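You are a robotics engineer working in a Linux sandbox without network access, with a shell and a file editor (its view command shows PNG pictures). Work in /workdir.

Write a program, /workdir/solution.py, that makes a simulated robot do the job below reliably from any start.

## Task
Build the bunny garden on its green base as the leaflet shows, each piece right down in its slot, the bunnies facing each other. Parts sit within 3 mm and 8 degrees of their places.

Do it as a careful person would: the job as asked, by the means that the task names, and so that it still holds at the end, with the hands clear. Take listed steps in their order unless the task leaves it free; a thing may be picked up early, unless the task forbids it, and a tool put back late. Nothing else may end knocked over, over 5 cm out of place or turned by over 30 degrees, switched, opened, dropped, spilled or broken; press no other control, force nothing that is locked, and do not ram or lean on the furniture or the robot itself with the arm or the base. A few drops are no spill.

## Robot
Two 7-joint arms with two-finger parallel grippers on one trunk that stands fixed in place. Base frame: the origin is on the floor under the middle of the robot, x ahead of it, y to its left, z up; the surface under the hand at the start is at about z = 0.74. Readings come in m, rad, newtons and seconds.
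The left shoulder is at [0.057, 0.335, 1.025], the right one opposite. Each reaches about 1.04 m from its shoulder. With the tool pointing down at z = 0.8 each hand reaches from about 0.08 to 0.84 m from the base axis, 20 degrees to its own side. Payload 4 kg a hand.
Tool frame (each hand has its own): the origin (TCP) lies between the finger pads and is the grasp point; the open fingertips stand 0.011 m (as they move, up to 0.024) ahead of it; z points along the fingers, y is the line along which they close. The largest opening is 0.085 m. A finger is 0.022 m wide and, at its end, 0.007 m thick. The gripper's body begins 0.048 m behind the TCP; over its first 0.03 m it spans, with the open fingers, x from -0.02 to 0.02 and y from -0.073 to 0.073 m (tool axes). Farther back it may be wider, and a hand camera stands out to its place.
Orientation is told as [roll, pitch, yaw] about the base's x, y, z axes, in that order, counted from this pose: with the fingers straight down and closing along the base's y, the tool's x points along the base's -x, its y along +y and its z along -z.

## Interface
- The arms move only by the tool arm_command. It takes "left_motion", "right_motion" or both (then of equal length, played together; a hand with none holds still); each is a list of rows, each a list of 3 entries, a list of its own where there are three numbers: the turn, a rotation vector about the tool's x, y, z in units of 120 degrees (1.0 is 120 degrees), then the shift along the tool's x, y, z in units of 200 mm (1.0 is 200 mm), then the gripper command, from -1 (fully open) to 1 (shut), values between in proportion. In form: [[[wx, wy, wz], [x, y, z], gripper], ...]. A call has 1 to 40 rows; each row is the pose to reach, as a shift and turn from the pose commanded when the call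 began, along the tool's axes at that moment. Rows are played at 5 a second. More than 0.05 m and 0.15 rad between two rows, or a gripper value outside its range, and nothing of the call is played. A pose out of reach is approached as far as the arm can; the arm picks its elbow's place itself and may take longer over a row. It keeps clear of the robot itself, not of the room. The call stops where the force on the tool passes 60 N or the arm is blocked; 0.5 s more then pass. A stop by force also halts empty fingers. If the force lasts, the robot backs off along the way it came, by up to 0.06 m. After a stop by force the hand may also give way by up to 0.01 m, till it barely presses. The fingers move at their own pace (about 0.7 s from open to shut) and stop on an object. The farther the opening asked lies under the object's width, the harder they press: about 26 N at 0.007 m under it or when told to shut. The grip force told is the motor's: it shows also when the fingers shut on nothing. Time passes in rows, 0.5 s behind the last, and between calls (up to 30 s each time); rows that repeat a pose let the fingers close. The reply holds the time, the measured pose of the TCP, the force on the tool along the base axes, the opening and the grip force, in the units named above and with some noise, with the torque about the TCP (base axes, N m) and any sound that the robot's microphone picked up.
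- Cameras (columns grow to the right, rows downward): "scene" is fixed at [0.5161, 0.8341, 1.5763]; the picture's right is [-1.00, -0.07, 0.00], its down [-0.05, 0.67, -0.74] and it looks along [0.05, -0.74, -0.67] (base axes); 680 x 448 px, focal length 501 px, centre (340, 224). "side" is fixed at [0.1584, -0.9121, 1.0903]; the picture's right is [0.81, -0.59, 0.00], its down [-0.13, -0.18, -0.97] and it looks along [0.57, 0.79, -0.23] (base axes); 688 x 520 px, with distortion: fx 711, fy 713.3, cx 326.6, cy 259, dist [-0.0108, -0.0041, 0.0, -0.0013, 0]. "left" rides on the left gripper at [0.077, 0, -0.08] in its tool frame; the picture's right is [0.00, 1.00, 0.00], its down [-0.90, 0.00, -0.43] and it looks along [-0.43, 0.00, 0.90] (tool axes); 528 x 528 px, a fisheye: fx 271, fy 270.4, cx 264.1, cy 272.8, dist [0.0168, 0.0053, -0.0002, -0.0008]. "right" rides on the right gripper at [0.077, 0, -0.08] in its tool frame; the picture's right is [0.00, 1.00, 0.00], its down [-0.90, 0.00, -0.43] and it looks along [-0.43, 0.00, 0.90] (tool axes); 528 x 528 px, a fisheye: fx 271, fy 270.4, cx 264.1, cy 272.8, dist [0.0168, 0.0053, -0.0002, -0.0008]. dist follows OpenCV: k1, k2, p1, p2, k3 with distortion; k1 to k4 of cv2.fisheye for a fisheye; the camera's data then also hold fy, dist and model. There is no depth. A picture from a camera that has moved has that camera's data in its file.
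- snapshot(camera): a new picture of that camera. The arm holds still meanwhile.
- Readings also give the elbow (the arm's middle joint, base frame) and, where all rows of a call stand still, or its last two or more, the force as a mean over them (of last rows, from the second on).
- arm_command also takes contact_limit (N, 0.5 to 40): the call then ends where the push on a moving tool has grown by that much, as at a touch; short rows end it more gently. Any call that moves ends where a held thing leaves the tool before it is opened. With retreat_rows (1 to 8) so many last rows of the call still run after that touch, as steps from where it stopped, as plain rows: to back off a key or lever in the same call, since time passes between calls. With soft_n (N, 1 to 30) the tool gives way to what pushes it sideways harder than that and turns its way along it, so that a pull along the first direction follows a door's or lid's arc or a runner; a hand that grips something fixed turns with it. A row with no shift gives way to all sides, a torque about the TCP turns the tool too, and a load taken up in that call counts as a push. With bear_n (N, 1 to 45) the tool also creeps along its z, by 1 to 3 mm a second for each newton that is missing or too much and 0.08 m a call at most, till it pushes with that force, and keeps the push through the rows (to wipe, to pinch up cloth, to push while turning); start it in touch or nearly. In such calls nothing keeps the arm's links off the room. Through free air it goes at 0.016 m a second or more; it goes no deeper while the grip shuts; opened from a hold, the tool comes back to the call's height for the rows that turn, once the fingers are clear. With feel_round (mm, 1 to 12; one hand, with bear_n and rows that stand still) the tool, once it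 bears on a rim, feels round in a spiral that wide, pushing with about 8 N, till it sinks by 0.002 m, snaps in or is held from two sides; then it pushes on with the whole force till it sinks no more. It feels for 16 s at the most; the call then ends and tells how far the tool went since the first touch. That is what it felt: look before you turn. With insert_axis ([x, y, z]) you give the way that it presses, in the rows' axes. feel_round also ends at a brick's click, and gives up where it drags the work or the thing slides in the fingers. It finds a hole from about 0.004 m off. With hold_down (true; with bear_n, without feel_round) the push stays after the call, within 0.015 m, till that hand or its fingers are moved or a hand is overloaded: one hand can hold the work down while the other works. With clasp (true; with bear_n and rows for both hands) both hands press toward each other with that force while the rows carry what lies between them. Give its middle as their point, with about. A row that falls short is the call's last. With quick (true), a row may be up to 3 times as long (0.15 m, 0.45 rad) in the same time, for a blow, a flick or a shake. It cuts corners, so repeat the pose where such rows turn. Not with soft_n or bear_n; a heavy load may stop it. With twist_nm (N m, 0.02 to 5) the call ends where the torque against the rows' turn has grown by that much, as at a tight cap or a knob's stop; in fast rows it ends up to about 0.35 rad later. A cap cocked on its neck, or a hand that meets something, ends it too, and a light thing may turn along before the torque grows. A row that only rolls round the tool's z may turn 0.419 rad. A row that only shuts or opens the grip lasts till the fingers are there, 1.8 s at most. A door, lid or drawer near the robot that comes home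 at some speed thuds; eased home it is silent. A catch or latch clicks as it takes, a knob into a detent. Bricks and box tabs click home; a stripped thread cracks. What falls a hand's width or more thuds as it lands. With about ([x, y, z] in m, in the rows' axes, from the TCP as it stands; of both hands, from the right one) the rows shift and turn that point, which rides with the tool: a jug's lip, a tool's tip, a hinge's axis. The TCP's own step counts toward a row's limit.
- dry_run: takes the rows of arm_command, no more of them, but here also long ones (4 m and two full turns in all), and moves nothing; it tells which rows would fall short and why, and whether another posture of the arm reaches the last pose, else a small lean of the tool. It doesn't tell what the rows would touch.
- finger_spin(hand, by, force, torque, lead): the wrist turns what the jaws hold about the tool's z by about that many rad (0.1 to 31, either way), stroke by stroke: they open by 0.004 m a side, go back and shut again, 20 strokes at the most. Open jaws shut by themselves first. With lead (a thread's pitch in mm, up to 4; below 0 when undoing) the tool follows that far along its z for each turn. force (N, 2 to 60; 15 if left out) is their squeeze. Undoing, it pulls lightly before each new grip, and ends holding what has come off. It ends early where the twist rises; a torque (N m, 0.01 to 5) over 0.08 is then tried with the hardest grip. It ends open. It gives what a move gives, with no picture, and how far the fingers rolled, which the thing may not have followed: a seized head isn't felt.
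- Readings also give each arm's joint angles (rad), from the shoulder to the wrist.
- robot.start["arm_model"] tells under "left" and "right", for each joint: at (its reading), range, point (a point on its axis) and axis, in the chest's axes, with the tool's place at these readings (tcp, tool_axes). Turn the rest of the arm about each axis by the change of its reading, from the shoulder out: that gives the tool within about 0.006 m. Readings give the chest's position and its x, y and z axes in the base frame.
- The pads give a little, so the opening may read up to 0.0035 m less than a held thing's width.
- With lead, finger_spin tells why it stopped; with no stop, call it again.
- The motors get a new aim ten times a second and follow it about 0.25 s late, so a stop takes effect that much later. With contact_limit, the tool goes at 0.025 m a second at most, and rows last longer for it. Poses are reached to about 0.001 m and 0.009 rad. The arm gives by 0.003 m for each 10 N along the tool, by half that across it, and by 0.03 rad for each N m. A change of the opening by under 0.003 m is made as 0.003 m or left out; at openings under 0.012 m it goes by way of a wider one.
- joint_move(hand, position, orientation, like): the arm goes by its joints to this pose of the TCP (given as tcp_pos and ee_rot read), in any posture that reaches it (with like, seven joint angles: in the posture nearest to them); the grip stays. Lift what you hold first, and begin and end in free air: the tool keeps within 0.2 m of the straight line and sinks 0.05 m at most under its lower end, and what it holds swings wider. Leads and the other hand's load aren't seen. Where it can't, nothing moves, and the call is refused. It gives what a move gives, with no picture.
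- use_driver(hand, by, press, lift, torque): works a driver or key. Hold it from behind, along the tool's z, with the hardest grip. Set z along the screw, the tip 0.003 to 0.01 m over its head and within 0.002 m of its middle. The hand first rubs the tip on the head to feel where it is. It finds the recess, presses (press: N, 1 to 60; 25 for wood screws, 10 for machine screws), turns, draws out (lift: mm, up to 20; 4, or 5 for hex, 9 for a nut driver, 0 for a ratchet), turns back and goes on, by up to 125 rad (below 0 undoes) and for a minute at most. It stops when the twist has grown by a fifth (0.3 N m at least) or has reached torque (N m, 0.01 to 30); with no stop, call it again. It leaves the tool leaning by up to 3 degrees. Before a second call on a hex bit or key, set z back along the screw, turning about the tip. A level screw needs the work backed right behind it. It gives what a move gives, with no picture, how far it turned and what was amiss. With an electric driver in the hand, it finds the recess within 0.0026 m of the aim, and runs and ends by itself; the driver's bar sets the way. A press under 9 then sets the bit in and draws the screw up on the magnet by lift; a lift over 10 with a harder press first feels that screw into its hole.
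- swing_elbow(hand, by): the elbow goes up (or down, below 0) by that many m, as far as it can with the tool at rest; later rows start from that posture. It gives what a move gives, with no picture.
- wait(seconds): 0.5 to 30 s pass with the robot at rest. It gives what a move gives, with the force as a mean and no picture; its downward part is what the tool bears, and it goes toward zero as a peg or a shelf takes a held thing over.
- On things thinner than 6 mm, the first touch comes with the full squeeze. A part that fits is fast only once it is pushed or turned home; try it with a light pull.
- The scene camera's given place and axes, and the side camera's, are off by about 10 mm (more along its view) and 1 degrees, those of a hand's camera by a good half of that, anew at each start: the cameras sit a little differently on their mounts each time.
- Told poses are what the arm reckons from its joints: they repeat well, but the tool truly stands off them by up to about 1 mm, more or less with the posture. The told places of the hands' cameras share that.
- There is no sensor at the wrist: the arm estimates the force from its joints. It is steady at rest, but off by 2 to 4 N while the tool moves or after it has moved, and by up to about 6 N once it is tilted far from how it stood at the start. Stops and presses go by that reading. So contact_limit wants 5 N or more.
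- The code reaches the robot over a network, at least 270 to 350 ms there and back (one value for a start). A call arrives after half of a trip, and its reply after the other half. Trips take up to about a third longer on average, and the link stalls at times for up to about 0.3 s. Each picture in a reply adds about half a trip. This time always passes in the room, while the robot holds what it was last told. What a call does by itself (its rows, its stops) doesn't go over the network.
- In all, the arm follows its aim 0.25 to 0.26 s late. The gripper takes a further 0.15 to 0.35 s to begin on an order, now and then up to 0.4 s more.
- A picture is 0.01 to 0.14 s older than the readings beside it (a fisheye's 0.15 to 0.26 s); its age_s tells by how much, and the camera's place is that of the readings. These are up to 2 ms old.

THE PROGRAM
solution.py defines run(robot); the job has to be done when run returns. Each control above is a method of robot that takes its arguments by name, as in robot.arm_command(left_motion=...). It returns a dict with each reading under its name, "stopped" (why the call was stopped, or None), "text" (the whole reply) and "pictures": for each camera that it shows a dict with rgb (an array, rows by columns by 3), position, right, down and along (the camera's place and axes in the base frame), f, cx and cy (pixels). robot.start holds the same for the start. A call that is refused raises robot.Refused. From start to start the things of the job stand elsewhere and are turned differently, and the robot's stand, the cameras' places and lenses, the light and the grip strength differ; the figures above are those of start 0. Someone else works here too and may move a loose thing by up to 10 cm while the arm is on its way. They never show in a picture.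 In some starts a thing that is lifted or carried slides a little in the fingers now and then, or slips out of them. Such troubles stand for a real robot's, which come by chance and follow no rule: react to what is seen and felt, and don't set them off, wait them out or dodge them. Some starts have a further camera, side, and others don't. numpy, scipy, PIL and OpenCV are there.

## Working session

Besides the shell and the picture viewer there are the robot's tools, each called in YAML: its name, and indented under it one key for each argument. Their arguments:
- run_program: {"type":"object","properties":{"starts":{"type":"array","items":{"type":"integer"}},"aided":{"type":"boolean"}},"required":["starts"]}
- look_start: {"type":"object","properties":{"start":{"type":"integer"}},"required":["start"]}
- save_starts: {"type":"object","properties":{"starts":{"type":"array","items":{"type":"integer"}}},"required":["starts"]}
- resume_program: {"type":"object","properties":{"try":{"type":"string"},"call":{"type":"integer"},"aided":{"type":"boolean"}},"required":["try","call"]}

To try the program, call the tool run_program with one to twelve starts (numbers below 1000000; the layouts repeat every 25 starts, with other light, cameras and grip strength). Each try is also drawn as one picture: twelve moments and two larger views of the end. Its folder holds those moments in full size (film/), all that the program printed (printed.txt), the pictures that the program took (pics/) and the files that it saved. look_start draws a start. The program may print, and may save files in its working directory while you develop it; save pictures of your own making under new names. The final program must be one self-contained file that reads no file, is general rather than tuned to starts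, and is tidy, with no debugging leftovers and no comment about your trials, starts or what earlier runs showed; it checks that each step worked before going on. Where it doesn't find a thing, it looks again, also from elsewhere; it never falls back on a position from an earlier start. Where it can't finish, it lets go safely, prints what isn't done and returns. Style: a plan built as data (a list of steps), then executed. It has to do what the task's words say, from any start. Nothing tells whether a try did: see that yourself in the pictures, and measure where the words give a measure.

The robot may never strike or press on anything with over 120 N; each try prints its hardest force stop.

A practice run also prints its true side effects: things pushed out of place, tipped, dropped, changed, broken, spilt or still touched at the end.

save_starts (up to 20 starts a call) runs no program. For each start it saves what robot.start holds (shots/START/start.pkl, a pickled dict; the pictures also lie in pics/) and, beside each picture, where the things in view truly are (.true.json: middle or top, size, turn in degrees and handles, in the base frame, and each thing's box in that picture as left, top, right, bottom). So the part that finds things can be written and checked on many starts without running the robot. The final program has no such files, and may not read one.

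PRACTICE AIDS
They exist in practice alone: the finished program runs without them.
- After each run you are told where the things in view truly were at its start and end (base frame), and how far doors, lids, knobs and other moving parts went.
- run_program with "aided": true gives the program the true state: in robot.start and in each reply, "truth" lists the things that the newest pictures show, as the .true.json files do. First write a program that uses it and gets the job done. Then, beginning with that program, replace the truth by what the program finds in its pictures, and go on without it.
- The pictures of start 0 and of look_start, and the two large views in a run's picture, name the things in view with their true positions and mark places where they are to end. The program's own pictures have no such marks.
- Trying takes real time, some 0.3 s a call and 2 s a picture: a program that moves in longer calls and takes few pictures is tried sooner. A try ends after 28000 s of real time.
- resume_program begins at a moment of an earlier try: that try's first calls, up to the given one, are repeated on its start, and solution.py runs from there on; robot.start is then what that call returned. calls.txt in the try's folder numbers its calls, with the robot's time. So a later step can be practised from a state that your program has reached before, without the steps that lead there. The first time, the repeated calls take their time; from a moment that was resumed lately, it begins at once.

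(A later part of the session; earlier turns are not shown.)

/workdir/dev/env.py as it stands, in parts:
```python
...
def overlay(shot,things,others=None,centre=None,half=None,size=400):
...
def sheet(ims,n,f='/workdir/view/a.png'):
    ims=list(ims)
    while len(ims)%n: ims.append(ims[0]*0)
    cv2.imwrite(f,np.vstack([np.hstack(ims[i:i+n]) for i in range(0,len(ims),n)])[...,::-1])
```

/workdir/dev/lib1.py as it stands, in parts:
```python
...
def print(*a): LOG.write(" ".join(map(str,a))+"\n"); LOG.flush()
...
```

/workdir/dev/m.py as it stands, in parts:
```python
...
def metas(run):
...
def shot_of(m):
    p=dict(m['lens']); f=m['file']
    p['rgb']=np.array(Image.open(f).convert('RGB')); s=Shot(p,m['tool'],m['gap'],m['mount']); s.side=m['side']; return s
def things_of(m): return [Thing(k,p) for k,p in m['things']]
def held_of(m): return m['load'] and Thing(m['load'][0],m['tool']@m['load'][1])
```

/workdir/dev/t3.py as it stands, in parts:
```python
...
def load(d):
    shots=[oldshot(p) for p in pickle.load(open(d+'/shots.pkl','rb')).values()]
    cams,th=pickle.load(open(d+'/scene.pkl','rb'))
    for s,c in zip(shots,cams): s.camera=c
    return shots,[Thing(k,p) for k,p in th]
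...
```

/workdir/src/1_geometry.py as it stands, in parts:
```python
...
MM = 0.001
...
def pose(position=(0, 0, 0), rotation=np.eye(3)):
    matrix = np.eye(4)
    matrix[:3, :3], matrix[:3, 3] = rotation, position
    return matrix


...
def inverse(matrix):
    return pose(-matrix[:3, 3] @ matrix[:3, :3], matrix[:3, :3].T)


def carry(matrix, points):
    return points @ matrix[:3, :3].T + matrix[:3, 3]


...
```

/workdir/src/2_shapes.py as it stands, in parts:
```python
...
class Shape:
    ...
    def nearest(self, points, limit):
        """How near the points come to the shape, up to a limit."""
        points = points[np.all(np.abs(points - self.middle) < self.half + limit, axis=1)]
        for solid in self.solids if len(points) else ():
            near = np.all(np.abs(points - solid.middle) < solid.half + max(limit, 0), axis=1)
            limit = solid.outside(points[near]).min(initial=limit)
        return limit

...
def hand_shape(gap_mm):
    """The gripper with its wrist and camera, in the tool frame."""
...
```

```bash
cd /workdir && cat dev/tail.py dev/lg.sh dev/m.py dev/ed.py build.sh; W=200 dev/lg.sh 011_start3 0 999 "refit\|shot" | head -150
```

```text
# ================= development only
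import pickle, time, os
LOG, NOW, TRUTH, METAS, CALLS = [None], [0.0], [[]], [], [0]
NAMES = {'garden base':'base','picket fence':'fence','hutch door wall':'door','hutch window wall':'window','hutch roof':'roof','green tree half':'green tree','pink tree half':'pink tree','wooden carrot':'carrot','black garden bunny':'black bunny','beige garden bunny':'beige bunny'}
np.set_printoptions(precision=3, suppress=True, linewidth=200)
def log(*a):
    if LOG[0]: LOG[0].write('%4d %5.0f ' % (CALLS[0], NOW[0]) + ' '.join(map(str, a)).replace('np.float64', '').replace('np.float32', '') + '\n'); LOG[0].flush()
def start_log(robot):
    LOG[0] = open('log.txt', 'w'); meta = open('meta.pkl', 'wb')
    command, snapshot = robot.arm_command, robot.snapshot
    def arm_command(**k):
        r = command(**k); NOW[0] = r['t']; CALLS[0] += 1
        extra = [l for l in r['text'].split('\n') if l and not l.startswith(('t:', 'left_', 'right_', 'chest', 'truth', 'left joints allow', 'right joints allow'))]
        side = 'left' if 'left_motion' in k else 'right'
        if extra and (not r['stopped'] or 'force on the tool changed' not in r['stopped']): log('   ~', side, str(extra)[:260])
        elif extra: log('   ~ touch', r[side + '_contact_force'])
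        return r
    def snap(**k):
        r = snapshot(**k); TRUTH[0] = r.get('truth') or []; CALLS[0] += 1
        return r
    robot.arm_command, robot.snapshot = arm_command, snap
    look, play = Arm.look, Arm.play
    def looked(self):
        s = look(self); b = BUILDER[0]
        pickle.dump(dict(call=CALLS[0], side=self.side, lens={k: v for k, v in s.lens.items() if k != 'rgb'}, tool=s.tool, gap=self.gap, mount=self.mount,
                         load=self.load and (self.load.kind, self.load.pose), truth=TRUTH[0], things=[(t.kind, t.pose) for t in b.scene.things], q=self.reading[self.side + '_joint angles']), meta); meta.flush()
        return s
    def played(self, poses, **k):
        ok = play(self, poses, **k)
        if not ok and 'contact_limit' not in k: log('   ~ short', self.side, np.round((self.tool - poses[-1])[:3, 3] / MM, 1), round(apart(self.tool, poses[-1])[1] / DEG, 1), self.reading[self.side + '_joint angles'], np.round(wrist_angles(self.side, poses[-1]), 2), round(reach_of(self.side, poses[-1]), 3))
        return ok
    Arm.look, Arm.play = looked, played
    init = Builder.__init__
    def inited(self, *a): BUILDER[0] = self; init(self, *a)
    Builder.__init__ = inited
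BUILDER = [None]
def true_things(truth):
    out = []
    for t in (truth.get('things', []) if isinstance(truth, dict) else truth):
        if t.get('name') in NAMES: out.append((NAMES[t['name']], np.array(t['centre']), t['yaw'], t.get('tilt', 0)))
    return out
def versus(kind, place):
    m = Thing(kind, place).middle; c = [t for t in true_things(TRUTH[0]) if t[0] == kind]
    if not c: return ''
    t = min(c, key=lambda t: np.linalg.norm(t[1] - m)); per = 360 if kind in BUNNIES + ('base',) else 180
    return '| vs truth %s y%.0f t%.0f/%d' % (np.round((m - t[1]) / MM, 1), 0 if kind in ROUND else (yaw_of(place) / DEG - t[2] + per / 2) % per - per / 2, tilt_of(place) / DEG, t[3])
def in_hand(arm, shot, fit):
    p = inverse(shot.tool) @ fit.pose
    return '%s %s' % (np.round((p - arm.load.pose)[:3, 3] / MM, 1), np.round(spin_of(p[:3, :3] @ arm.load.pose[:3, :3].T) / DEG, 1))
def describe(x):
    if isinstance(x, Transfer):
        g = x.grasp.tool; tip = g[:3, 3] + fingertip(x.grasp.width) * g[:3, 2]
        return '%s cost %.1f w%.0f tip %s lean %.0f | pick %s q %s r %.3f | drop %.1f q %s r %.3f' % (x.side, x.cost, x.grasp.width / MM, np.round(tip / MM), np.arccos(-g[2, 2]) / DEG, describe(x.pick), np.round(wrist_angles(x.side, x.pick.tool), 1), reach_of(x.side, x.pick.tool), x.drop.cost, np.round(wrist_angles(x.side, x.drop.tool), 1), reach_of(x.side, x.drop.tool))
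    return '%.1f at %s tilt %.0f open %.0f %s' % (x.cost, np.round(x.place[:3, 3], 3), tilt_of(x.place) / DEG, x.opening / MM, 'up' if x.away is Z else 'back')
def log_scene(b):
    log('scene lacks', {k: b.scene.lacking(k) for k in COUNTS if b.scene.lacking(k)}, 'seated', ''.join('X' if b.seated(s) else '.' for s in b.plan))
#!/bin/bash
# lg.sh run from to [extra grep -v pattern]
cut -c1-${W:-210} /workdir/runs/$1/log.txt | grep -v "joints allow" | awk -v a=$2 -v b=$3 '$1>=a && $1<=b' | grep -v "${4:-zzzz}"
exec(open('/workdir/dev/env.py').read())
from PIL import Image
def metas(run):
    out={}
    with open(f'/workdir/runs/{run}/meta.pkl','rb') as f:
        while True:
            try: m=pickle.load(f)
            except Exception: break
            m['run']=run; out[m['call']]=m
    fs=sorted((f for f in glob.glob(f'/workdir/runs/{run}/pics/*.png') if not os.path.basename(f).startswith('000')),key=lambda f:int(os.path.basename(f).split('_')[0]))
    for m,f in zip(out.values(),fs[len(fs)-len(out):] if len(fs)>len(out) else fs): m['file']=f
    return out
def shot_of(m):
    p=dict(m['lens']); f=m['file']
    p['rgb']=np.array(Image.open(f).convert('RGB')); s=Shot(p,m['tool'],m['gap'],m['mount']); s.side=m['side']; return s
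def things_of(m): return [Thing(k,p) for k,p in m['things']]
def held_of(m): return m['load'] and Thing(m['load'][0],m['tool']@m['load'][1])
def sub(f, a, b, n=1):
    f='/workdir/src/'+[x for x in __import__('os').listdir('/workdir/src') if x.startswith(str(f))][0] if isinstance(f,int) else f
    s=open(f).read(); assert s.count(a)>=1, (f,a[:70]); open(f,'w').write(s.replace(a,b,n))
def between(f, a, b, new):
    f='/workdir/src/'+[x for x in __import__('os').listdir('/workdir/src') if x.startswith(str(f))][0] if isinstance(f,int) else f
    s=open(f).read(); i=s.index(a); j=s.index(b,i) if b else len(s); open(f,'w').write(s[:i]+new+s[j:])
#!/bin/bash
# build.sh [final | experiment file]
cd /workdir
if [ "$1" = final ]; then cat src/[0-9]*.py | grep -v '# DEV$' > solution.py; else cat src/[0-9]*.py dev/tail.py $1 > solution.py; fi
python3 -c "import ast;ast.parse(open('solution.py').read())" && wc -l solution.py
  15    32 mount right [-1.2  7.3 -3. ] [ 7.9 13.4  4. ]
  30    62 mount left [ 5.  -1.6  0.4] [ 3.7  4.2 -2.1]
  30    62 scene lacks {} seated ................
  30    62 PICK door left cost 0.2 w6 tip [ 0.  0. 44.] lean 0 | pick 0.2 at [0.582 0.205 0.742] tilt 0 open 18 back q [0.9 1. ] r 0.546 | drop 0.0 q [1.3 0.9] r 0.681
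  32    94    doubt []
  34    98    seen 0.71 178 [-0.5  0.3  0. ] [-0.  -0.  -0.4] | vs truth [-0.2 -0.2  0.4] y-0 t1/0
  37   104    grip 6.1 [0.5 0.6 0.1]
  39   107 DROP door wall 0.0 at [0.673 0.059 0.75 ] tilt 0 open 15 back
  41   110    doubt []
  41   110    view (array([-0.16, -0.04,  0.11]), array([0.8, 0.1]), 45)
  45   123    board 0.66 4366 [-0.1  0.   0.1]
  45   123    held 0.74 421 [0.3 0.5 0. ] [ 0.1  0.1 -0.2] | vs truth [-0.1 -0.3 -0.1] y0 t1/1
  45   123    at [-0.1  0.7 23.7] [ 0.4 -0.3  0.1] h 23.5..23.9 rise 0.0
  46   126      settle [0.3 0.1 0.5]
  49   129    board 0.66 4136 [0.1 0.2 0.1]
  49   129    held 0.64 249 [-0.6  0.4  0.5] [ 0.2 -0.6  0.3] | vs truth [-0.6 -0.1 -0.1] y-0 t0/0
  49   129    at [ 0.1 -0.2 -0.5] [-0.3 -0.6 -0.4] h -0.8..-0.2 rise 0.0
  54   136    board 0.69 4184 [-0.1  0.  -0.4]
  54   136    placed 0.71 310 [ 0.5 -0.1  0.8] 0.7 | vs truth [0.3 0.1 0.9] y-0 t0/0
  56   153 PICK window right cost 1.5 w6 tip [-22.   0.  22.] lean 45 | pick 0.4 at [0.626 0.207 0.742] tilt 0 open 18 back q [0.7 1.5] r 0.644 | drop 0.0 q [1.1 1.5] r 0.697
  58   157    doubt []
  60   163    seen 0.72 263 [-0.5 -0.1  0.1] [ 0.  -0.  -0.2] | vs truth [-0.3 -0.4  0. ] y-0 t0/0
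  63   169    grip 6.1 [-0.3  0.1 -0.1]
  65   173 DROP window wall 0.0 at [0.719 0.063 0.75 ] tilt 0 open 15 back
  67   175    doubt []
  67   175    view (array([-0.17,  0.  ,  0.1 ]), array([ 0.9, -2.2]), 45)
  71   185    board 0.62 3839 [ 0.4 -0.2  0.9]
  71   185    held 0.57 309 [-0.4 -0.3 -1.3] [ 0.3 -0.2 -0.1] | vs truth [-0.4 -0.5  1. ] y0 t0/0
  71   185    at [ 0.5  0.3 24.3] [ 0.  -0.8 -0.2] h 23.9..24.8 rise 0.0
  72   188      settle [0.1 0.6 0.4]
  75   191    board 0.6 3580 [ 0.  -0.2 -0.2]
  75   191    held 0.67 182 [-0.  -0.   0.1] [0.1 0.  0.1] | vs truth [ 0.3 -0.8  1.2] y0 t1/1
  75   191    at [-0.2 -0.   0.6] [0.4 0.3 0. ] h 0.4..0.8 rise 0.0
  80   198    board 0.68 3693 [ 0.   0.  -0.5]
  80   198    placed 0.69 377 [-0.2 -0.   0.3] 0.4 | vs truth [ 0.2 -0.   0.5] y0 t0/0
  81   204 PICK roof right cost 0.4 w12 tip [ 0. -5.  7.] lean 30 | pick 0.1 at [ 0.777 -0.335  0.78 ] tilt 6 open 24 back q [ 1.2 -1.3] r 0.694 | drop 0.1 q [0.8 1.1] r 0.615
  83   209    doubt []
  85   213    seen 0.86 469 [-0.3 -1.2  0.4] [-0.4  0.4  0.2] | vs truth [-0.3 -1.4  0.7] y0 t6/6
  88   220    grip 12.0 [ 0.4 -0.6  0.4]
  90   224 DROP roof 0.1 at [0.696 0.061 0.83 ] tilt 0 open 21 back
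  92   228    doubt [('door', (0.0), 40), ('window', (0.0), 95)]
  92   228    view (array([-0.04,  0.16,  0.08]), array([0.9, 0.8]), 45)
  96   236    board 0.67 2613 [-0.5  0.4 -0.4]
  96   236    held 0.64 698 [ 0.3 -0.1 -0.2] [ 0.  -0.4  0. ] | vs truth [-1.1  0.3  0.5] y0 t0/1
  96   236    at [ 1.1 -1.2 23.6] [ 0.3  0.1 -0.1] h 23.5..23.7 rise 0.0
  96   236    guide door 0.26 44 [-0.1 -0.4  0.8] 0.2
  96   236    guide window 0.72 28 [-0.   0.2  0.3] 0.2
  97   240      settle [0.2 0.1 0.1]
 100   242    board 0.66 2818 [-0.1  0.1  0.1]
 100   242    held 0.66 673 [-0.4 -0.   0.9] [-0.2 -0.1 -0.1] | vs truth [-1.1  0.2 -0.4] y-1 t0/1
 100   242    at [-0.1 -0.3  1.7] [0.2 0.1 0.2] h 1.6..1.7 rise 0.0
 105   250    board 0.65 2956 [0.4 0.1 0.1]
 105   250    placed 0.78 849 [0.2 0.2 1.1] 1.0 | vs truth [-0.9  0.5  0.3] y-0 t1/0
 107   258 PICK green tree left cost 0.2 w6 tip [ 4.  0. 86.] lean 23 | pick 0.0 at [0.67  0.209 0.744] tilt 1 open 20 back q [1.  1.5] r 0.611 | drop 0.1 q [1.2 1.1] r 0.700
 109   262    doubt [('window', (0.0), 5)]
 111   265    seen 0.68 254 [ 0.4 -0.1  0. ] [-0.  -0.  -0.4] | vs truth [ 0.1 -0.2  1.4] y-0 t1/0
 114   271    grip 6.1 [-0.4  0.3  0. ]
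 116   274 DROP green tree 0.1 at [ 0.708 -0.058  0.75 ] tilt 0 open 15 back
 118   277    doubt [('roof', (0.0), 67)]
 118   277    view (array([-0.16, -0.04,  0.09]), array([0.6, 1.2]), 45)
 122   290    board 0.72 2792 [-0.2 -0.4 -0.1]
 122   290    held 0.69 425 [-0.7  0.7  0.2] [-0.4 -0.4 -0.1] | vs truth [-0.4 -0.1  1.2] y0 t0/1
 122   290    at [-0.6  0.9 23.9] [0.2 0.3 0.1] h 23.7..24.0 rise 0.0
 123   294      settle [0.6 0.3 0.7]
 124   295      settle [0.3 0.2 0.5]
 127   298    board 0.75 2735 [ 0.1  0.1 -0.1]
 127   298    held 0.69 328 [0.1 0.3 0.3] [-0.2  0.4 -0.1] | vs truth [ 0.2 -0.2  0.4] y1 t0/0
 127   298    at [0.1 0.4 1.1] [ 0.2 -0.2  0.2] h 1.0..1.2 rise 0.0
 132   304    board 0.72 2633 [ 0.1 -0.1  0. ]
 132   304    placed 0.72 483 [0.4 0.4 1.1] 0.4 | vs truth [-0.4 -0.   0.4] y1 t0/0
 133   313 PICK pink tree left cost 0.6 w6 tip [-22.   0.  65.] lean 15 | pick 0.0 at [0.714 0.211 0.744] tilt 1 open 19 back q [1.2 1.4] r 0.654 | drop 0.2 q [ 1.2 -1. ] r 0.681
 135   316    doubt [('door', (0.1), 7), ('window', (0.05), 7)]
 137   319    seen 0.68 263 [1. 0. 0.] [-0. -0.  0.] | vs truth [-0.4  0.   1.9] y-0 t1/0
 140   326    grip 6.1 [-0.3 -0.5 -0.2]
 142   329 DROP pink tree 0.2 at [ 0.708 -0.058  0.75 ] tilt 0 open 15 back
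 144   334    doubt []
 144   334    view (array([-0.04, -0.16,  0.04]), array([ 0.9, -0.7]), 45)
 148   338    board 0.68 2809 [ 0.4 -0.2  0.1]
 148   338    held 0.52 800 [-1.2  0.3  1.3] [ 0.1 -0.1  0.1] | vs truth [-0.3 -0.6  0.5] y0 t0/0
 148   338    at [ -0.9  -0.1 126. ] [-0.2  0.1 -0.1] h 125.9..126.0 rise 0.0
 148   338    guide green tree 0.6 228 [-0.4  0.3  0.1] 0.3
 149   342      settle [0.3 0.1 0.7]
 153   348    board 0.7 2861 [-0.  -0.2  0.1]
 153   348    held 0.46 707 [ 0.4  0.2 -0.2] [0.2 0.4 0. ] | vs truth [-0.3 -0.7  0.6] y-1 t0/1
 153   348    at [ 0.5  0.8 65.9] [-0.2 -0.2  0.3] h 65.8..65.9 rise 0.0
 153   348    guide green tree 0.64 299 [-0.3  0.3  1.1] 0.3
 154   352      settle [0.  0.3 0.4]
 158   358    board 0.69 2858 [-0.4 -0.1 -0.3]
 158   358    held 0.41 643 [1.4 0.2 0. ] [0.1 0.9 0.1] | vs truth [-0.7 -1.   0.6] y-1 t1/1
 158   358    at [ 1.   1.1 18.2] [ 0.1 -0.6  0.2] h 18.0..18.3 rise 0.0
 159   361      settle [0.2 0.5 1.8]
 162   364    board 0.69 2866 [ 0.  -0.1  0.3]
 162   364    held 0.51 568 [-0.  -1.4 -0.1] [ 0.9 -0.   0.6] | vs truth [-0.2 -0.   0.9] y-1 t0/1
 162   364    at [1.  1.4 1.2] [ 0.5 -0.1 -0.2] h 1.1..1.2 rise 0.0
 167   370    board 0.69 2910 [ 0.4  0.3 -0.2]
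 167   370    placed 0.52 551 [-0.1 -0.1  1. ] 0.8 | vs truth [-0.2 -0.9  0.5] y-0 t1/0
 169   388 PICK egg right cost 7.4 w26 tip [ 3.  0. 25.] lean 68 | pick 0.0 at [ 0.607 -0.394  0.752] tilt 88 open 38 back q [1.5 0.5] r 0.676 | drop 5.1 q [ 1.3 -2.3] r 0.626
 171   391    doubt [('egg', (0.34), 145)]
 173   397    seen 0.45 219 [-0.9  0.3  0.2] [-0.   0.1 -1.7] 
 176   403    grip 26.0 [ 0.3 -0.  -1. ]
 178   407 DROP egg 5.1 at [0.504 0.072 0.74 ] tilt 0 open 35 back
 180   413    doubt []
 180   413    view (array([-0.16, -0.04,  0.14]), array([ 1.3, -0.5]), 45)
 184   425    held 0.45 285 [ 0.8  0.7 -1.4] [-0.2  2.7 -1.7] 
 191   436    placed 0.65 249 [0.2 0.2 0.5] 1.1 
 193   450 PICK egg left cost 1.2 w26 tip [-1.  0. 17.] lean 8 | pick 0.1 at [0.504 0.072 0.74 ] tilt 1 open 38 back q [0.9 1.7] r 0.535 | drop 1.1 q [1.3 1. ] r 0.703
 195   455    doubt []
 197   460    seen 0.44 222 [-0.4  0.7 -0. ] [ 0.  -0.   0.1] 
 200   466    grip 26.0 [0.3 0.4 0.4]
 202   470 DROP egg 1.1 at [ 0.699 -0.003  0.75 ] tilt 0 open 35 back
 204   473    doubt [('door', (0.0), 4), ('window', (0.0), 4)]
 204   473    view (array([-0.16, -0.04,  0.13]), array([0.7, 0.1]), 45)
 208   487    board 0.69 3280 [-0.6  0.4  0.4]
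 208   487    held 0.23 199 [0.5 0.2 0.7] [-0.3  8.5  0. ] 
 208   487    at [-1.6 -0.5 22.8] [0.4 8.5 0.1] h 21.2..24.5 rise 0.0
 208   487 DROP egg 2.5 at [ 0.699 -0.003  0.75 ] tilt 0 open 35 back
 212   504    doubt [('green tree', (0.12), 194), ('pink tree', (0.08), 214)]
 212   504 MISHAP egg the pink tree is not where it was
 218   515 scene lacks {} seated XXXXX...........
 218   515 DROP egg 4.1 at [ 0.699 -0.003  0.75 ] tilt 0 open 35 back
 220   522    doubt [('green tree', (0.11), 196), ('pink tree', (0.11), 227)]
 220   522    view (array([-0.16, -0.04,  0.13]), array([0.7, 0.1]), 45)
 224   537    board 0.64 2884 [ 0.5 -0.8 -0.3]
 224   537    held 0.23 196 [1.2 1.4 2.2] [-1.4 -0.7 -0.5] 
 224   537    at [-2.4  1.1 22. ] [ 1.7 -0.8  0.7] h 21.6..22.4 rise 0.0
 225   540      settle [0.7 1.  0.1]
 226   542      settle [0.4 0.5 0.5]
 227   544    ~ touch [0.5, -1.1, 0.5]
 229   544    board 0.61 2495 [-0.2 -0.1  0.1]
 229   544    held 0.21 67 [-0. -0. -0.] [ 0.  0. -0.] 
 229   544    at [-0.9 -0.   5. ] [-1.6  0.1 -0.4] h 4.7..5.3 rise 0.0
 231   549      settle [0.2 0.8 0.7]
 232   550      settle [0.5 0.1 0.1]
 233   553    ~ touch [0.4, 0.8, 0.5]
 235   553    board 0.59 2627 [-0.2  0.2  0.1]
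 235   553    held 0.27 71 [0.  0.2 0.1] [-0.2  0.2 -0.1] 
 235   553    at [-0.8  0.5  5.1] [ 0.1  0.2 -0.1] h 5.0..5.1 rise 0.0
 237   558      settle [0.3 0.1 0.8]
 238   561    ~ touch [0.1, -1.1, 1.8]
 240   561    board 0.64 2508 [0.2 0.1 0. ]
 240   561    held 0.29 73 [0.5 0.2 0.6] [-0.2  0.1 -0.1] 
 240   561    at [-0.1 -0.5  5.8] [-0.3  0.3 -0.1] h 5.8..5.9 rise 0.0
 242   566      settle [0.3 0.7 0.2]
 243   567      settle [0.3 0.5 0.1]
 246   570    board 0.62 2474 [-0.2 -0.2 -0.1]
 246   570    held 0.36 54 [-0.5  0.6 -0.3] [-0.6  0.  -0.1] 
 246   570    at [-1.5  0.9  4. ] [0.5 0.1 0.2] h 3.9..4.1 rise 0.0
 248   574      settle [0.3 0.5 1.4]
 251   578    board 0.65 2368 [-0.   0.3  0.2]
 251   578    held 0.0 0 [-0.  0.  0.] [-0. -0. -0.] 
```

```bash
cd /workdir && W=200 dev/lg.sh 011_start3 251 999 "shot" | head -60; cat dev/env.py; cat > /tmp/b.py <<'E'
exec(open('/workdir/dev/m.py').read())
M=metas('011_start3'); print([k for k in M if 200<k<260])
ims=[]
for a,b in ((207,208),(223,224),(228,229)):
    sa,sb=shot_of(M[a]),shot_of(M[b]); h=held_of(M[a]); th=things_of(M[a])
    for s in (sa,sb):
        ims.append(overlay(s,[h],th+[sa.hand],h.middle,60,400))
sheet(ims,3)
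E
python3 /tmp/b.py
```

```text
 251   578    board 0.65 2368 [-0.   0.3  0.2]
 251   578    held 0.0 0 [-0.  0.  0.] [-0. -0. -0.] 
 251   578 MISHAP egg the egg cannot be made out in the fingers
 259   599    refit beige bunny 0.46 292 [-0.1 -0.2 -0. ]
 259   599    refit carrot 0.7 236 [-0.1 -0.3 -0.1]
 259   599    refit carrot 0.71 286 [-0.1 -0.3 -0. ]
 259   599    refit door 0.12 6 [ 0.5 -0.1  0. ]
 259   599    refit window 0.0 0 [0. 0. 0.]
 259   599    refit roof 0.63 1400 [-0.   0.4  0.8]
 259   599    refit green tree 0.64 517 [0.  0.1 0.2]
 259   599    refit pink tree 0.62 744 [0.  0.2 0.5]
 259   599 scene lacks {} seated XX.XX...........
 259   599 MISHAP roof no way was found to set the roof down
 259   599 MISHAP roof no way was found to set the roof down
 259   599 MISHAP roof no way was found to set the roof down
 259   599 MISHAP roof no way was found to set the roof down
import glob,pickle,json,sys,time,os
os.environ.setdefault('OMP_NUM_THREADS','1'); os.environ.setdefault('OPENBLAS_NUM_THREADS','1')
for f in sorted(glob.glob('/workdir/src/[0-9]*.py')): exec(compile(open(f).read(),f,'exec'))
exec(open('/workdir/dev/tail.py').read())
np.set_printoptions(precision=3,suppress=True,linewidth=170)
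def oldshot(p,mount=np.eye(4)):
    h=p['cam']; r=p['read']
    T=pose(r[h+'_tcp_pos'],Rotation.from_euler('xyz',r[h+'_ee_rot']).as_matrix()@np.diag([-1.,1,-1]))
    s=Shot(p,T,r[h+'_finger_gap'],mount); s.side=h; return s
NAMES={'garden base':'base','picket fence':'fence','hutch door wall':'door','hutch window wall':'window','hutch roof':'roof','green tree half':'green tree','pink tree half':'pink tree','wooden carrot':'carrot','black garden bunny':'black bunny','beige garden bunny':'beige bunny'}
def truth(s):
    th={}
    for f in sorted(glob.glob(f'/workdir/shots/{s%25}/pics/*.true.json')):
        for t in json.load(open(f))['things']: th[(t['name'],tuple(t['centre']))]=t
    out=[]
    for t in th.values():
        k=NAMES[t['name']]; R=spin(Z*t['yaw']*DEG)@spin((Y if k in('carrot','roof') else X)*t['tilt']*DEG)
        o=Thing(k,pose(np.array(t['centre'])-R@SHAPES[k].middle,R)); o.tilt=t['tilt']; out.append(o)
    return out
def overlay(shot,things,others=None,centre=None,half=None,size=400):
    rgb=np.asarray(shot.lens['rgb']); rgb=(255*(rgb/255.)**.8).astype(np.uint8)
    c=np.array([264,264.]) if centre is None else shot.project(np.array(centre))
    hp=264 if half is None else half/np.linalg.norm(np.array(centre)-shot.camera[:3,3])*271
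    k=size/2/hp; M=np.array([[k,0,size/2-k*c[0]],[0,k,size/2-k*c[1]]]); im=cv2.warpAffine(rgb,M,(size,size),flags=cv2.INTER_CUBIC)
    for t in things:
        for o in outlines_of(t,[shot],things if others is None else others):
            d,cl=o.offsets(2)
            for p,q,dd in zip(o.pixels,cl,d):
                u=M@np.r_[p,1]; cv2.circle(im,(int(u[0]*16),int(u[1]*16)),16,(0,255,255) if q>.4 and abs(dd)<1.2 else (255,0,0),-1,cv2.LINE_AA,4)
    return im
def sheet(ims,n,f='/workdir/view/a.png'):
    ims=list(ims)
    while len(ims)%n: ims.append(ims[0]*0)
    cv2.imwrite(f,np.vstack([np.hstack(ims[i:i+n]) for i in range(0,len(ims),n)])[...,::-1])
[204, 207, 208, 212, 214, 216, 218, 220, 223, 224, 228, 229, 234, 235, 239, 240, 245, 246, 250, 251, 255, 257, 259]
```

View /workdir/view/a.png

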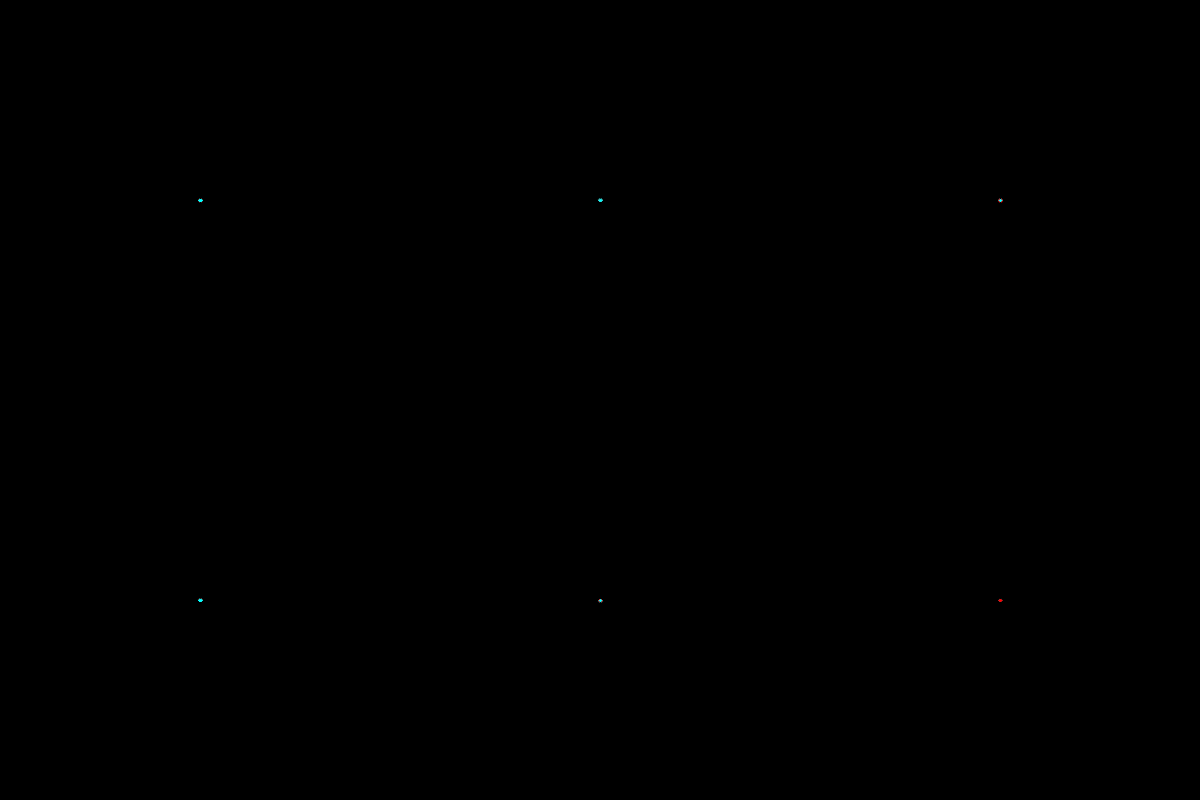

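```bash
cd /workdir && sed -i 's/h.middle,60,400/h.middle,.045,400/' /tmp/b.py && python3 /tmp/b.py
```

```text
[204, 207, 208, 212, 214, 216, 218, 220, 223, 224, 228, 229, 234, 235, 239, 240, 245, 246, 250, 251, 255, 257, 259]
```

View /workdir/view/a.png

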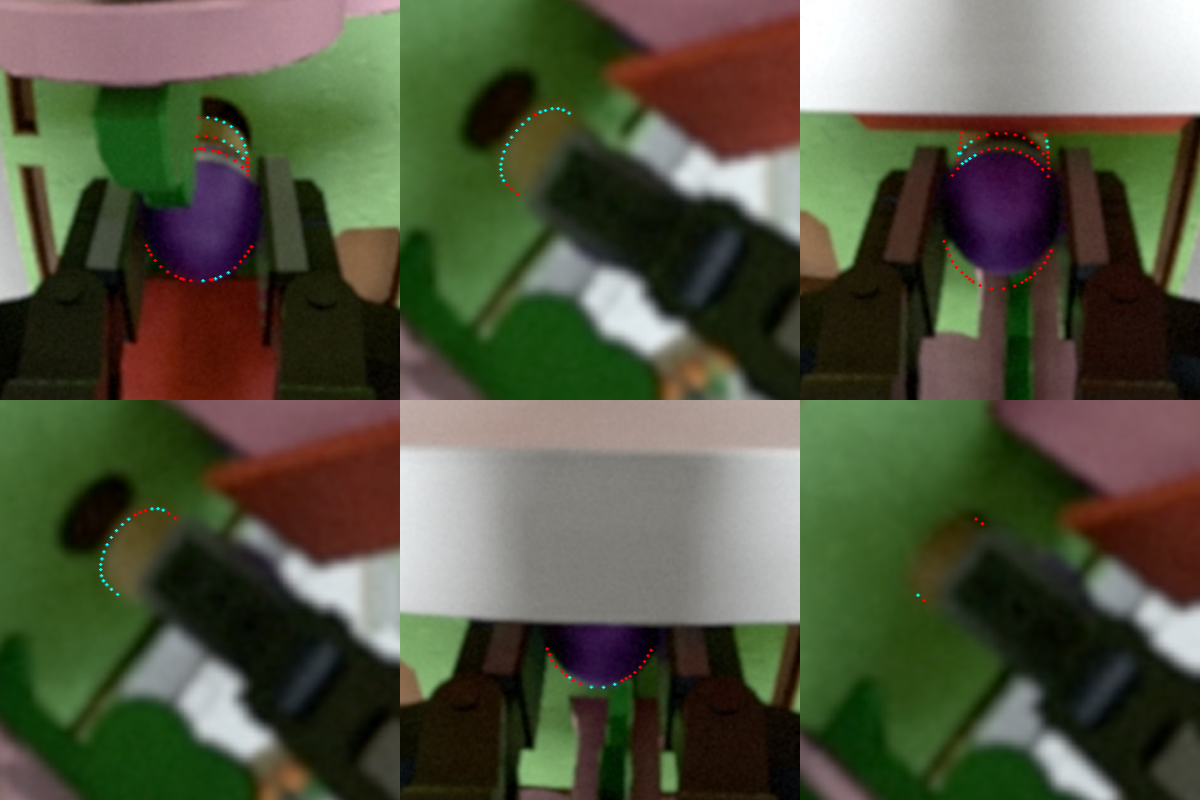

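```bash
cd /workdir && cat > /tmp/b.py <<'E'
exec(open('/workdir/dev/m.py').read())
M=metas('011_start3')
for a in (223,228,234,239,245,250):
    m=M[a]; th=things_of(m); T=m['tool']; h=hand_shape(26)
    print(a,np.round(T[:3,3],4),np.round(m['load'][1][:3,3]/MM,1),[(t.kind,round(h.nearest(carry(inverse(T)@t.pose,t.shape.cloud),.02)/MM,1)) for t in th if t.kind in('roof','green tree','pink tree')])
E
python3 /tmp/b.py; W=190 dev/lg.sh 011_start4 165 999 "shot\|refit\|board\|doubt \[\]" | head -70
```

```text
223 [0.699 0.001 0.816] [-3.   0.  41.4] [('roof', np.float64(6.4)), ('green tree', np.float64(11.4)), ('pink tree', np.float64(20.0))]
228 [ 0.7   -0.001  0.799] [-1.8  0.  43.5] [('roof', np.float64(7.0)), ('green tree', np.float64(7.9)), ('pink tree', np.float64(13.2))]
234 [ 0.699 -0.001  0.799] [-1.8  0.  43.5] [('roof', np.float64(7.0)), ('green tree', np.float64(7.4)), ('pink tree', np.float64(13.4))]
239 [ 0.699 -0.002  0.8  ] [-1.8  0.  43.6] [('roof', np.float64(8.3)), ('green tree', np.float64(7.2)), ('pink tree', np.float64(14.8))]
245 [ 0.699 -0.     0.798] [-1.3  0.  44.2] [('roof', np.float64(5.8)), ('green tree', np.float64(7.7)), ('pink tree', np.float64(12.8))]
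250 [ 0.7   -0.001  0.794] [-1.8  0.  43.9] [('roof', np.float64(4.2)), ('green tree', np.float64(7.0)), ('pink tree', np.float64(9.1))]
 166   358    held 0.5 565 [ 1.1  0.4 -0.7] [0.  0.6 0.2] | vs truth [-1.  -1.6  0.6] y-0 t1/0
 166   358    at [ 1.4 -0.1 19.1] [ 0.2 -0.8 -0.1] h 18.9..19.3 rise 0.0
 167   361      settle [0.5 0.5 0.2]
 168   362      settle [0.5 0.9 0.2]
 169   364      settle [0.2 0.8 0.3]
 170   365      settle [0.3 0.1 0. ]
 173   368    held 0.57 538 [-1.2 -2.3  0.5] [ 1.2 -0.6  1. ] | vs truth [-0.8  0.1  0.3] y-1 t1/0
 173   368    at [-0.2  2.8  0.9] [ 1.4  0.5 -0.4] h 0.7..1.1 rise 0.0
 178   375    placed 0.6 531 [-0.1  0.4  1.3] 0.3 | vs truth [-1.2 -0.1  0.4] y-0 t0/0
 180   401 PICK egg right cost 13.0 w26 tip [ 7.  0. 28.] lean 98 | pick 0.8 at [ 0.666 -0.218  0.759] tilt 105 open 38 back q [1.3 2.3] r 0.659 | drop 9.5 q [1.  0.5] r 0.496
 182   406    doubt [('pink tree', (0.32), 221)]
 184   411    seen 0.54 239 [-0.1  1.6  0.1] [-2.3  0.3 -1.3] 
 187   417    grip 25.5 [-0.2  0.8  0. ]
 189   421 DROP egg 9.5 at [ 0.512 -0.372  0.751] tilt 86 open 35 back
 191   425    view (array([0.04, 0.16, 0.14]), array([ 0.9, -1.6]), 45)
 195   437    held 0.63 304 [ 1.6 -0.3 -2.8] [-0.6  1.5 -1.3] 
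 197   442    ~ touch [0.3, -1.0, 0.5]
 202   448    placed 0.6 292 [-0.2  1.3  0.1] 1.9 
 204   459 PICK egg left cost 6.6 w26 tip [ 2.  0. 24.] lean 52 | pick 0.3 at [ 0.512 -0.371  0.751] tilt 88 open 38 back q [ 1.  -1.5] r 0.697 | drop 4.5 q [1.1 0.5] r 0.468
 208   470    seen 0.55 249 [-1.5  0.  -0.2] [-0.  -0.3  0.4] 
 211   477    grip 25.5 [-0.5  0.  -0.7]
 213   480 DROP egg 4.5 at [ 0.516 -0.092  0.74 ] tilt 0 open 35 back
 215   487    view (array([-0.04, -0.16,  0.14]), array([ 0.7, -0. ]), 45)
 219   497    held 0.58 278 [-0.7  0.1  1. ] [-0.8 -1.  -1.7] 
 226   507    placed 0.53 316 [-0.3  0.3 -0.7] 0.7 
 227   512 PICK egg left cost 1.5 w26 tip [ 1.  0. 17.] lean 8 | pick 0.0 at [ 0.516 -0.092  0.739] tilt 1 open 38 back q [ 0.9 -1.2] r 0.590 | drop 1.5 q [1.3 1. ] r 0.714
 229   518    doubt [('door', (0.32), 37), ('window', (0.0), 6)]
 231   524    seen 0.61 212 [-0.7 -0.5  0. ] [ 0.  -0.   0.1] 
 234   530    grip 25.5 [ 0.3 -0.2  0.2]
 236   534 DROP egg 1.5 at [ 0.699 -0.029  0.75 ] tilt 0 open 35 back
 238   537    view (array([-0.16, -0.04,  0.13]), array([0.7, 0.1]), 45)
 242   551    held 0.32 190 [ 0.7  0.3 -1.4] [-0.3  6.4 -0.1] 
 242   551    at [ 1.2 -1.  23.9] [-0.3 -6.3 -0.1] h 22.7..25.1 rise 0.0
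 242   551 DROP egg 4.6 at [ 0.52  -0.108  0.74 ] tilt 0 open 35 back
 246   569    doubt [('door', (0.2), 38), ('window', (0.04), 11)]
 246   569    view (array([-0.04, -0.16,  0.14]), array([ 0.8, -0. ]), 45)
 250   579    held 0.59 164 [-11.2   0.4  -4.1] [ -0.5 -28.2   0.4] 
 250   579 DROP egg 4.6 at [ 0.52  -0.108  0.74 ] tilt 0 open 35 back
 254   592    view (array([-0.16,  0.04,  0.14]), array([1.2, 0.5]), 45)
 258   604    held 0.53 160 [ 0.   0.9 -1.1] [-1.  -0.7 -0. ] 
 265   615    placed 0.04 211 [ 0.  -0.   0.3] 0.2 
 266   622 MISHAP egg the egg may not stand as it should
 273   639 scene lacks {} seated XXXXX...........
 274   644 PICK egg left cost 1.1 w26 tip [ 1.  0. 17.] lean 8 | pick 0.0 at [ 0.515 -0.12   0.74 ] tilt 0 open 38 back q [0.9 0.6] r 0.613 | drop 1.1 q [1.3 1. ] r 0.715
 278   653    seen 0.56 212 [-0.9  0.1  0. ] [-0.  -0.   0.3] 
 281   659    grip 24.9 [-0.1  0.2 -1.2]
 283   663 DROP egg 1.1 at [ 0.7   -0.028  0.751] tilt 0 open 35 back
 285   666    view (array([-0.16, -0.04,  0.13]), array([0.7, 0.1]), 45)
 289   680    held 0.28 181 [ 1.1  1.4 -2.2] [-1.8  8.9  0. ] 
 289   680    at [ 1.  -0.5 26.4] [-1.7 -8.9 -0.1] h 24.7..28.1 rise 0.0
 289   680 DROP egg 4.1 at [ 0.516 -0.092  0.74 ] tilt 0 open 35 back
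 293   696    doubt [('door', (0.22), 34), ('window', (0.0), 8)]
 293   696    view (array([-0.04, -0.16,  0.14]), array([ 0.7, -0. ]), 45)
 297   706    held 0.64 149 [-11.6  -1.   -5.5] [  1.1 -32.7  -0.6] 
 297   706 DROP egg 4.2 at [ 0.516 -0.092  0.74 ] tilt 0 open 35 back
 301   718    view (array([-0.16,  0.04,  0.14]), array([1.2, 0.5]), 45)
 305   731    held 0.64 144 [-0.1 -0.7 -0.1] [ 0.8 -0.4 -0.2] 
 307   736    ~ touch [1.0, 2.5, 2.8]
 312   742    placed 0.14 211 [-0.1 -0.2  0.6] 2.0 
 313   749 MISHAP egg the egg may not stand as it should
 320   765 scene lacks {} seated XXXXX...........
 321   773 PICK egg left cost 6.8 w26 tip [ 1.  0. 22.] lean 38 | pick 0.8 at [ 0.509 -0.101  0.752] tilt 88 open 38 up q [1.3 2.2] r 0.666 | drop 4.6 q [1.  0.9] r 0.541
 323   778    doubt [('base', (0.3), 21)]
 325   784    seen 0.42 239 [ 0.5  0.7 -0.1] [ 0.  -0.1  0.1] 
 328   790    grip 25.2 [0.4 0.1 0.3]
 330   794 DROP egg 4.6 at [ 0.516 -0.092  0.74 ] tilt 0 open 35 back
 332   799    view (array([ 0.  , -0.17,  0.14]), array([ 1., -0.]), 45)
 336   808    held 0.73 287 [-0.3  0.9  1.4] [-1.   0.3  0.9] 
 343   819    placed 0.55 302 [ 0.1  0.5 -1. ] 1.9 
```

```bash
cd /workdir && W=190 dev/lg.sh 011_start5 165 999 "shot\|refit\|board\|doubt \[\]" | head -50; cat runs/011_start9/log.txt | cut -c1-400; cat runs/011_start9/calls.txt | head
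```

```text
 165   358    held 0.63 592 [ 0.2  0.3 -0.1] [-0.1  0.2  0.4] | vs truth [-0.8  0.8  1.5] y-0 t0/0
 165   358    at [0.8 0.2 1.6] [ 0.1 -0.3  0.3] h 1.5..1.7 rise 0.0
 170   364    placed 0.68 552 [ 0.1 -0.   1.2] 0.4 | vs truth [-0.5  0.8  0.6] y-0 t0/0
 172   374 PICK egg right cost 1.0 w26 tip [ 1.  0. 17.] lean 8 | pick 0.0 at [ 0.65  -0.308  0.749] tilt 0 open 38 back q [1.2 0.4] r 0.636 | drop 1.0 q [1.4 0.5] r 0.694
 176   382    seen 0.47 211 [-0.3 -0.   0.1] [-0.  -0.   0.2] 
 179   387    grip 25.2 [-0.1  0.3 -0.2]
 181   391 DROP egg 1.0 at [ 0.645 -0.045  0.75 ] tilt 0 open 35 back
 183   393    doubt [('green tree', (0.15), 203), ('pink tree', (0.12), 269)]
 183   393 MISHAP egg the pink tree is not where it was
 189   403 scene lacks {} seated XXXXX...........
 189   403 DROP egg 1.6 at [ 0.645 -0.045  0.75 ] tilt 0 open 35 back
 191   408    doubt [('green tree', (0.14), 199), ('pink tree', (0.11), 278)]
 191   408    view (array([-0.04,  0.16,  0.13]), array([ 0.7, -0.3]), 45)
 195   418    held 0.32 99 [-0.8  0.4  0.1] [-0.1 -0.  -0.2] 
 195   418    at [ 0.2 -0.2 23.5] [0.  0.3 0.2] h 23.5..23.6 rise 0.0
 196   421      settle [0.1 0.8 0.2]
 197   422      settle [0.1 0.7 0.4]
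 198   423      settle [0.2 0.5 0.2]
 199   426    ~ touch [-0.7, -1.2, -1.0]
 201   426    held 0.0 14 [ 0.  0. -0.] [-0.  0.  0.] 
 201   426 MISHAP egg the egg cannot be made out in the fingers
 209   442 scene lacks {} seated XXXXX...........
 209   442 DROP egg 1.6 at [ 0.645 -0.045  0.75 ] tilt 0 open 35 back
 211   447    doubt [('green tree', (0.14), 201), ('pink tree', (0.1), 270)]
 211   447    view (array([-0.04,  0.16,  0.13]), array([ 0.7, -0.3]), 45)
 215   457    held 0.32 105 [1.  0.2 0.2] [ 0.   1.3 -0.3] 
 215   457    at [-1.1 -0.8 23.6] [ 0.2  1.6 -0. ] h 23.3..23.9 rise 0.0
 216   460      settle [0.3 0.3 0.6]
 217   462    ~ touch [1.1, -1.9, 0.7]
 219   462    held 0.0 0 [-0. -0.  0.] [-0. -0.  0.] 
 219   462 MISHAP egg the egg cannot be made out in the fingers
 227   479 scene lacks {} seated XXXX............
 227   479 MISHAP pink tree no way was found to set the pink tree down
 227   479 MISHAP pink tree no way was found to set the pink tree down
 227   479 MISHAP pink tree no way was found to set the pink tree down
 227   479 MISHAP pink tree no way was found to set the pink tree down
   1     3    ~ left ['left hand out of reach, approached as far as the arm can: row 10 (row 10: joint 6, 7 at its end (1 is at the shoulder); short by 0.006 m and 0.14 rad)']
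   1     3    ~ short left [ 59.7 -72.7 -29.7] 110.6 [0.576, 1.206, 2.126, 1.649, -1.11, 2.051, -3.06] [1.3  0.07] 0.498
1 2.8 s arm_command
```

```bash
cd /workdir && cat > /tmp/b.py <<'E'
exec(open('/workdir/dev/m.py').read())
M=metas('011_start5'); ims=[]
for a in (194,200,214,218):
    m=M[a]; th=things_of(m); T=m['tool']; h=hand_shape(26)
    print(a,np.round(T[:3,3],4),np.round(m['load'][1][:3,3]/MM,1),[(t.kind,round(h.nearest(carry(inverse(T)@t.pose,t.shape.cloud),.02)/MM,1)) for t in th if t.kind in('roof','green tree','pink tree')], held_of(m).pose[:3,3])
for a,b in ((194,195),(200,201),(218,219)):
    sa,sb=shot_of(M[a]),shot_of(M[b]); h=held_of(M[a]); th=things_of(M[a])
    ims+=[overlay(sa,[h]+th,th+[sa.hand,h],None,None,500),overlay(sb,[h]+th,th+[sa.hand,h],h.middle,.1,500)]
sheet(ims[0::2]+ims[1::2],3)
for s in range(25):
    d=pickle.load(open(f'/workdir/shots/{s}/start.pkl','rb'))
    print(s,*[(np.round(d[k+'_tcp_pos'],2).tolist(),np.round(d[k+'_joint angles'],1).tolist()) for k in ('left','right')]) if s%3==0 else 0
for run in ('011_start3','011_start5'):
    M=metas(run)
    for k in list(M)[:14:7]: print(M[k]['side'],np.round(M[k]['q'],2),M[k]['tool'][:3,3])
E
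python3 /tmp/b.py
```

```text
194 [ 0.647 -0.045  0.815] [ 3.5  0.  40.7] [('roof', np.float64(10.0)), ('green tree', np.float64(10.6)), ('pink tree', np.float64(20.0))] [ 0.645 -0.045  0.774]
200 [ 0.647 -0.046  0.799] [ 2.7  0.  40.7] [('roof', np.float64(7.2)), ('green tree', np.float64(9.2)), ('pink tree', np.float64(20.0))] [ 0.644 -0.046  0.758]
214 [ 0.647 -0.044  0.815] [ 2.7  0.  40.7] [('roof', np.float64(9.8)), ('green tree', np.float64(11.4)), ('pink tree', np.float64(20.0))] [ 0.645 -0.045  0.774]
218 [ 0.647 -0.045  0.798] [ 3.7  0.  40.9] [('roof', np.float64(6.3)), ('green tree', np.float64(9.7)), ('pink tree', np.float64(20.0))] [ 0.645 -0.046  0.757]
0 ([0.33, 0.55, 1.06], [-0.5, 0.1, 0.2, 1.7, -0.0, 1.3, -2.4]) ([0.47, -0.27, 1.04], [-0.6, 0.6, -1.4, 1.5, 0.6, 1.5, 2.4])
3 ([0.48, 0.25, 1.03], [-0.5, 0.5, -1.1, 1.5, 0.5, 1.4, 2.5]) ([0.44, -0.14, 1.09], [0.0, 0.3, -0.6, 1.4, 0.2, 1.5, 2.5])
6 ([0.45, 0.11, 1.09], [0.2, 0.4, -0.5, 1.3, 0.2, 1.5, 2.5]) ([0.41, -0.2, 1.08], [-0.5, 0.3, -1.1, 1.6, 0.3, 1.5, 2.5])
9 ([0.52, 0.35, 0.98], [0.7, 0.6, 1.2, 1.6, -0.6, 1.4, -2.5]) ([0.51, -0.2, 1.0], [-0.2, 0.5, -0.8, 1.5, 0.4, 1.3, 2.5])
12 ([0.47, 0.27, 1.05], [2.4, -0.8, 1.4, 1.6, 0.8, 1.7, 2.2]) ([0.37, -0.04, 1.05], [0.7, 0.3, -0.1, 1.5, 0.0, 1.3, 2.4])
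15 ([0.48, 0.25, 1.02], [-0.6, 0.6, -1.3, 1.6, 0.6, 1.4, 2.4]) ([0.44, -0.14, 1.05], [-0.0, 0.4, -0.7, 1.5, 0.2, 1.4, 2.5])
18 ([0.45, 0.11, 1.06], [0.1, 0.4, -0.6, 1.4, 0.2, 1.4, 2.4]) ([0.49, -0.24, 1.04], [-0.5, 0.5, -1.1, 1.5, 0.5, 1.4, 2.5])
21 ([0.47, 0.28, 1.08], [-0.7, 0.5, -1.3, 1.4, 0.5, 1.6, 2.5]) ([0.53, -0.12, 1.02], [0.1, 0.6, -0.6, 1.2, 0.3, 1.4, 2.5])
24 ([0.44, 0.32, 1.09], [-0.9, 0.5, -1.4, 1.5, 0.5, 1.6, 2.6]) ([0.45, -0.07, 1.04], [0.4, 0.4, -0.3, 1.4, 0.1, 1.4, 2.5])
right [-0.16  0.52  0.11  1.49 -0.16  0.89  0.33] [ 0.62  -0.44   0.959]
left [-0.45  0.55 -0.37  1.48  0.2   0.89  0.05] [0.62 0.44 0.96]
right [-0.27  0.52 -0.06  1.49 -0.03  0.88  0.24] [ 0.62 -0.44  0.96]
left [-0.27  0.52 -0.07  1.49 -0.03  0.88  0.23] [0.62 0.44 0.96]
```

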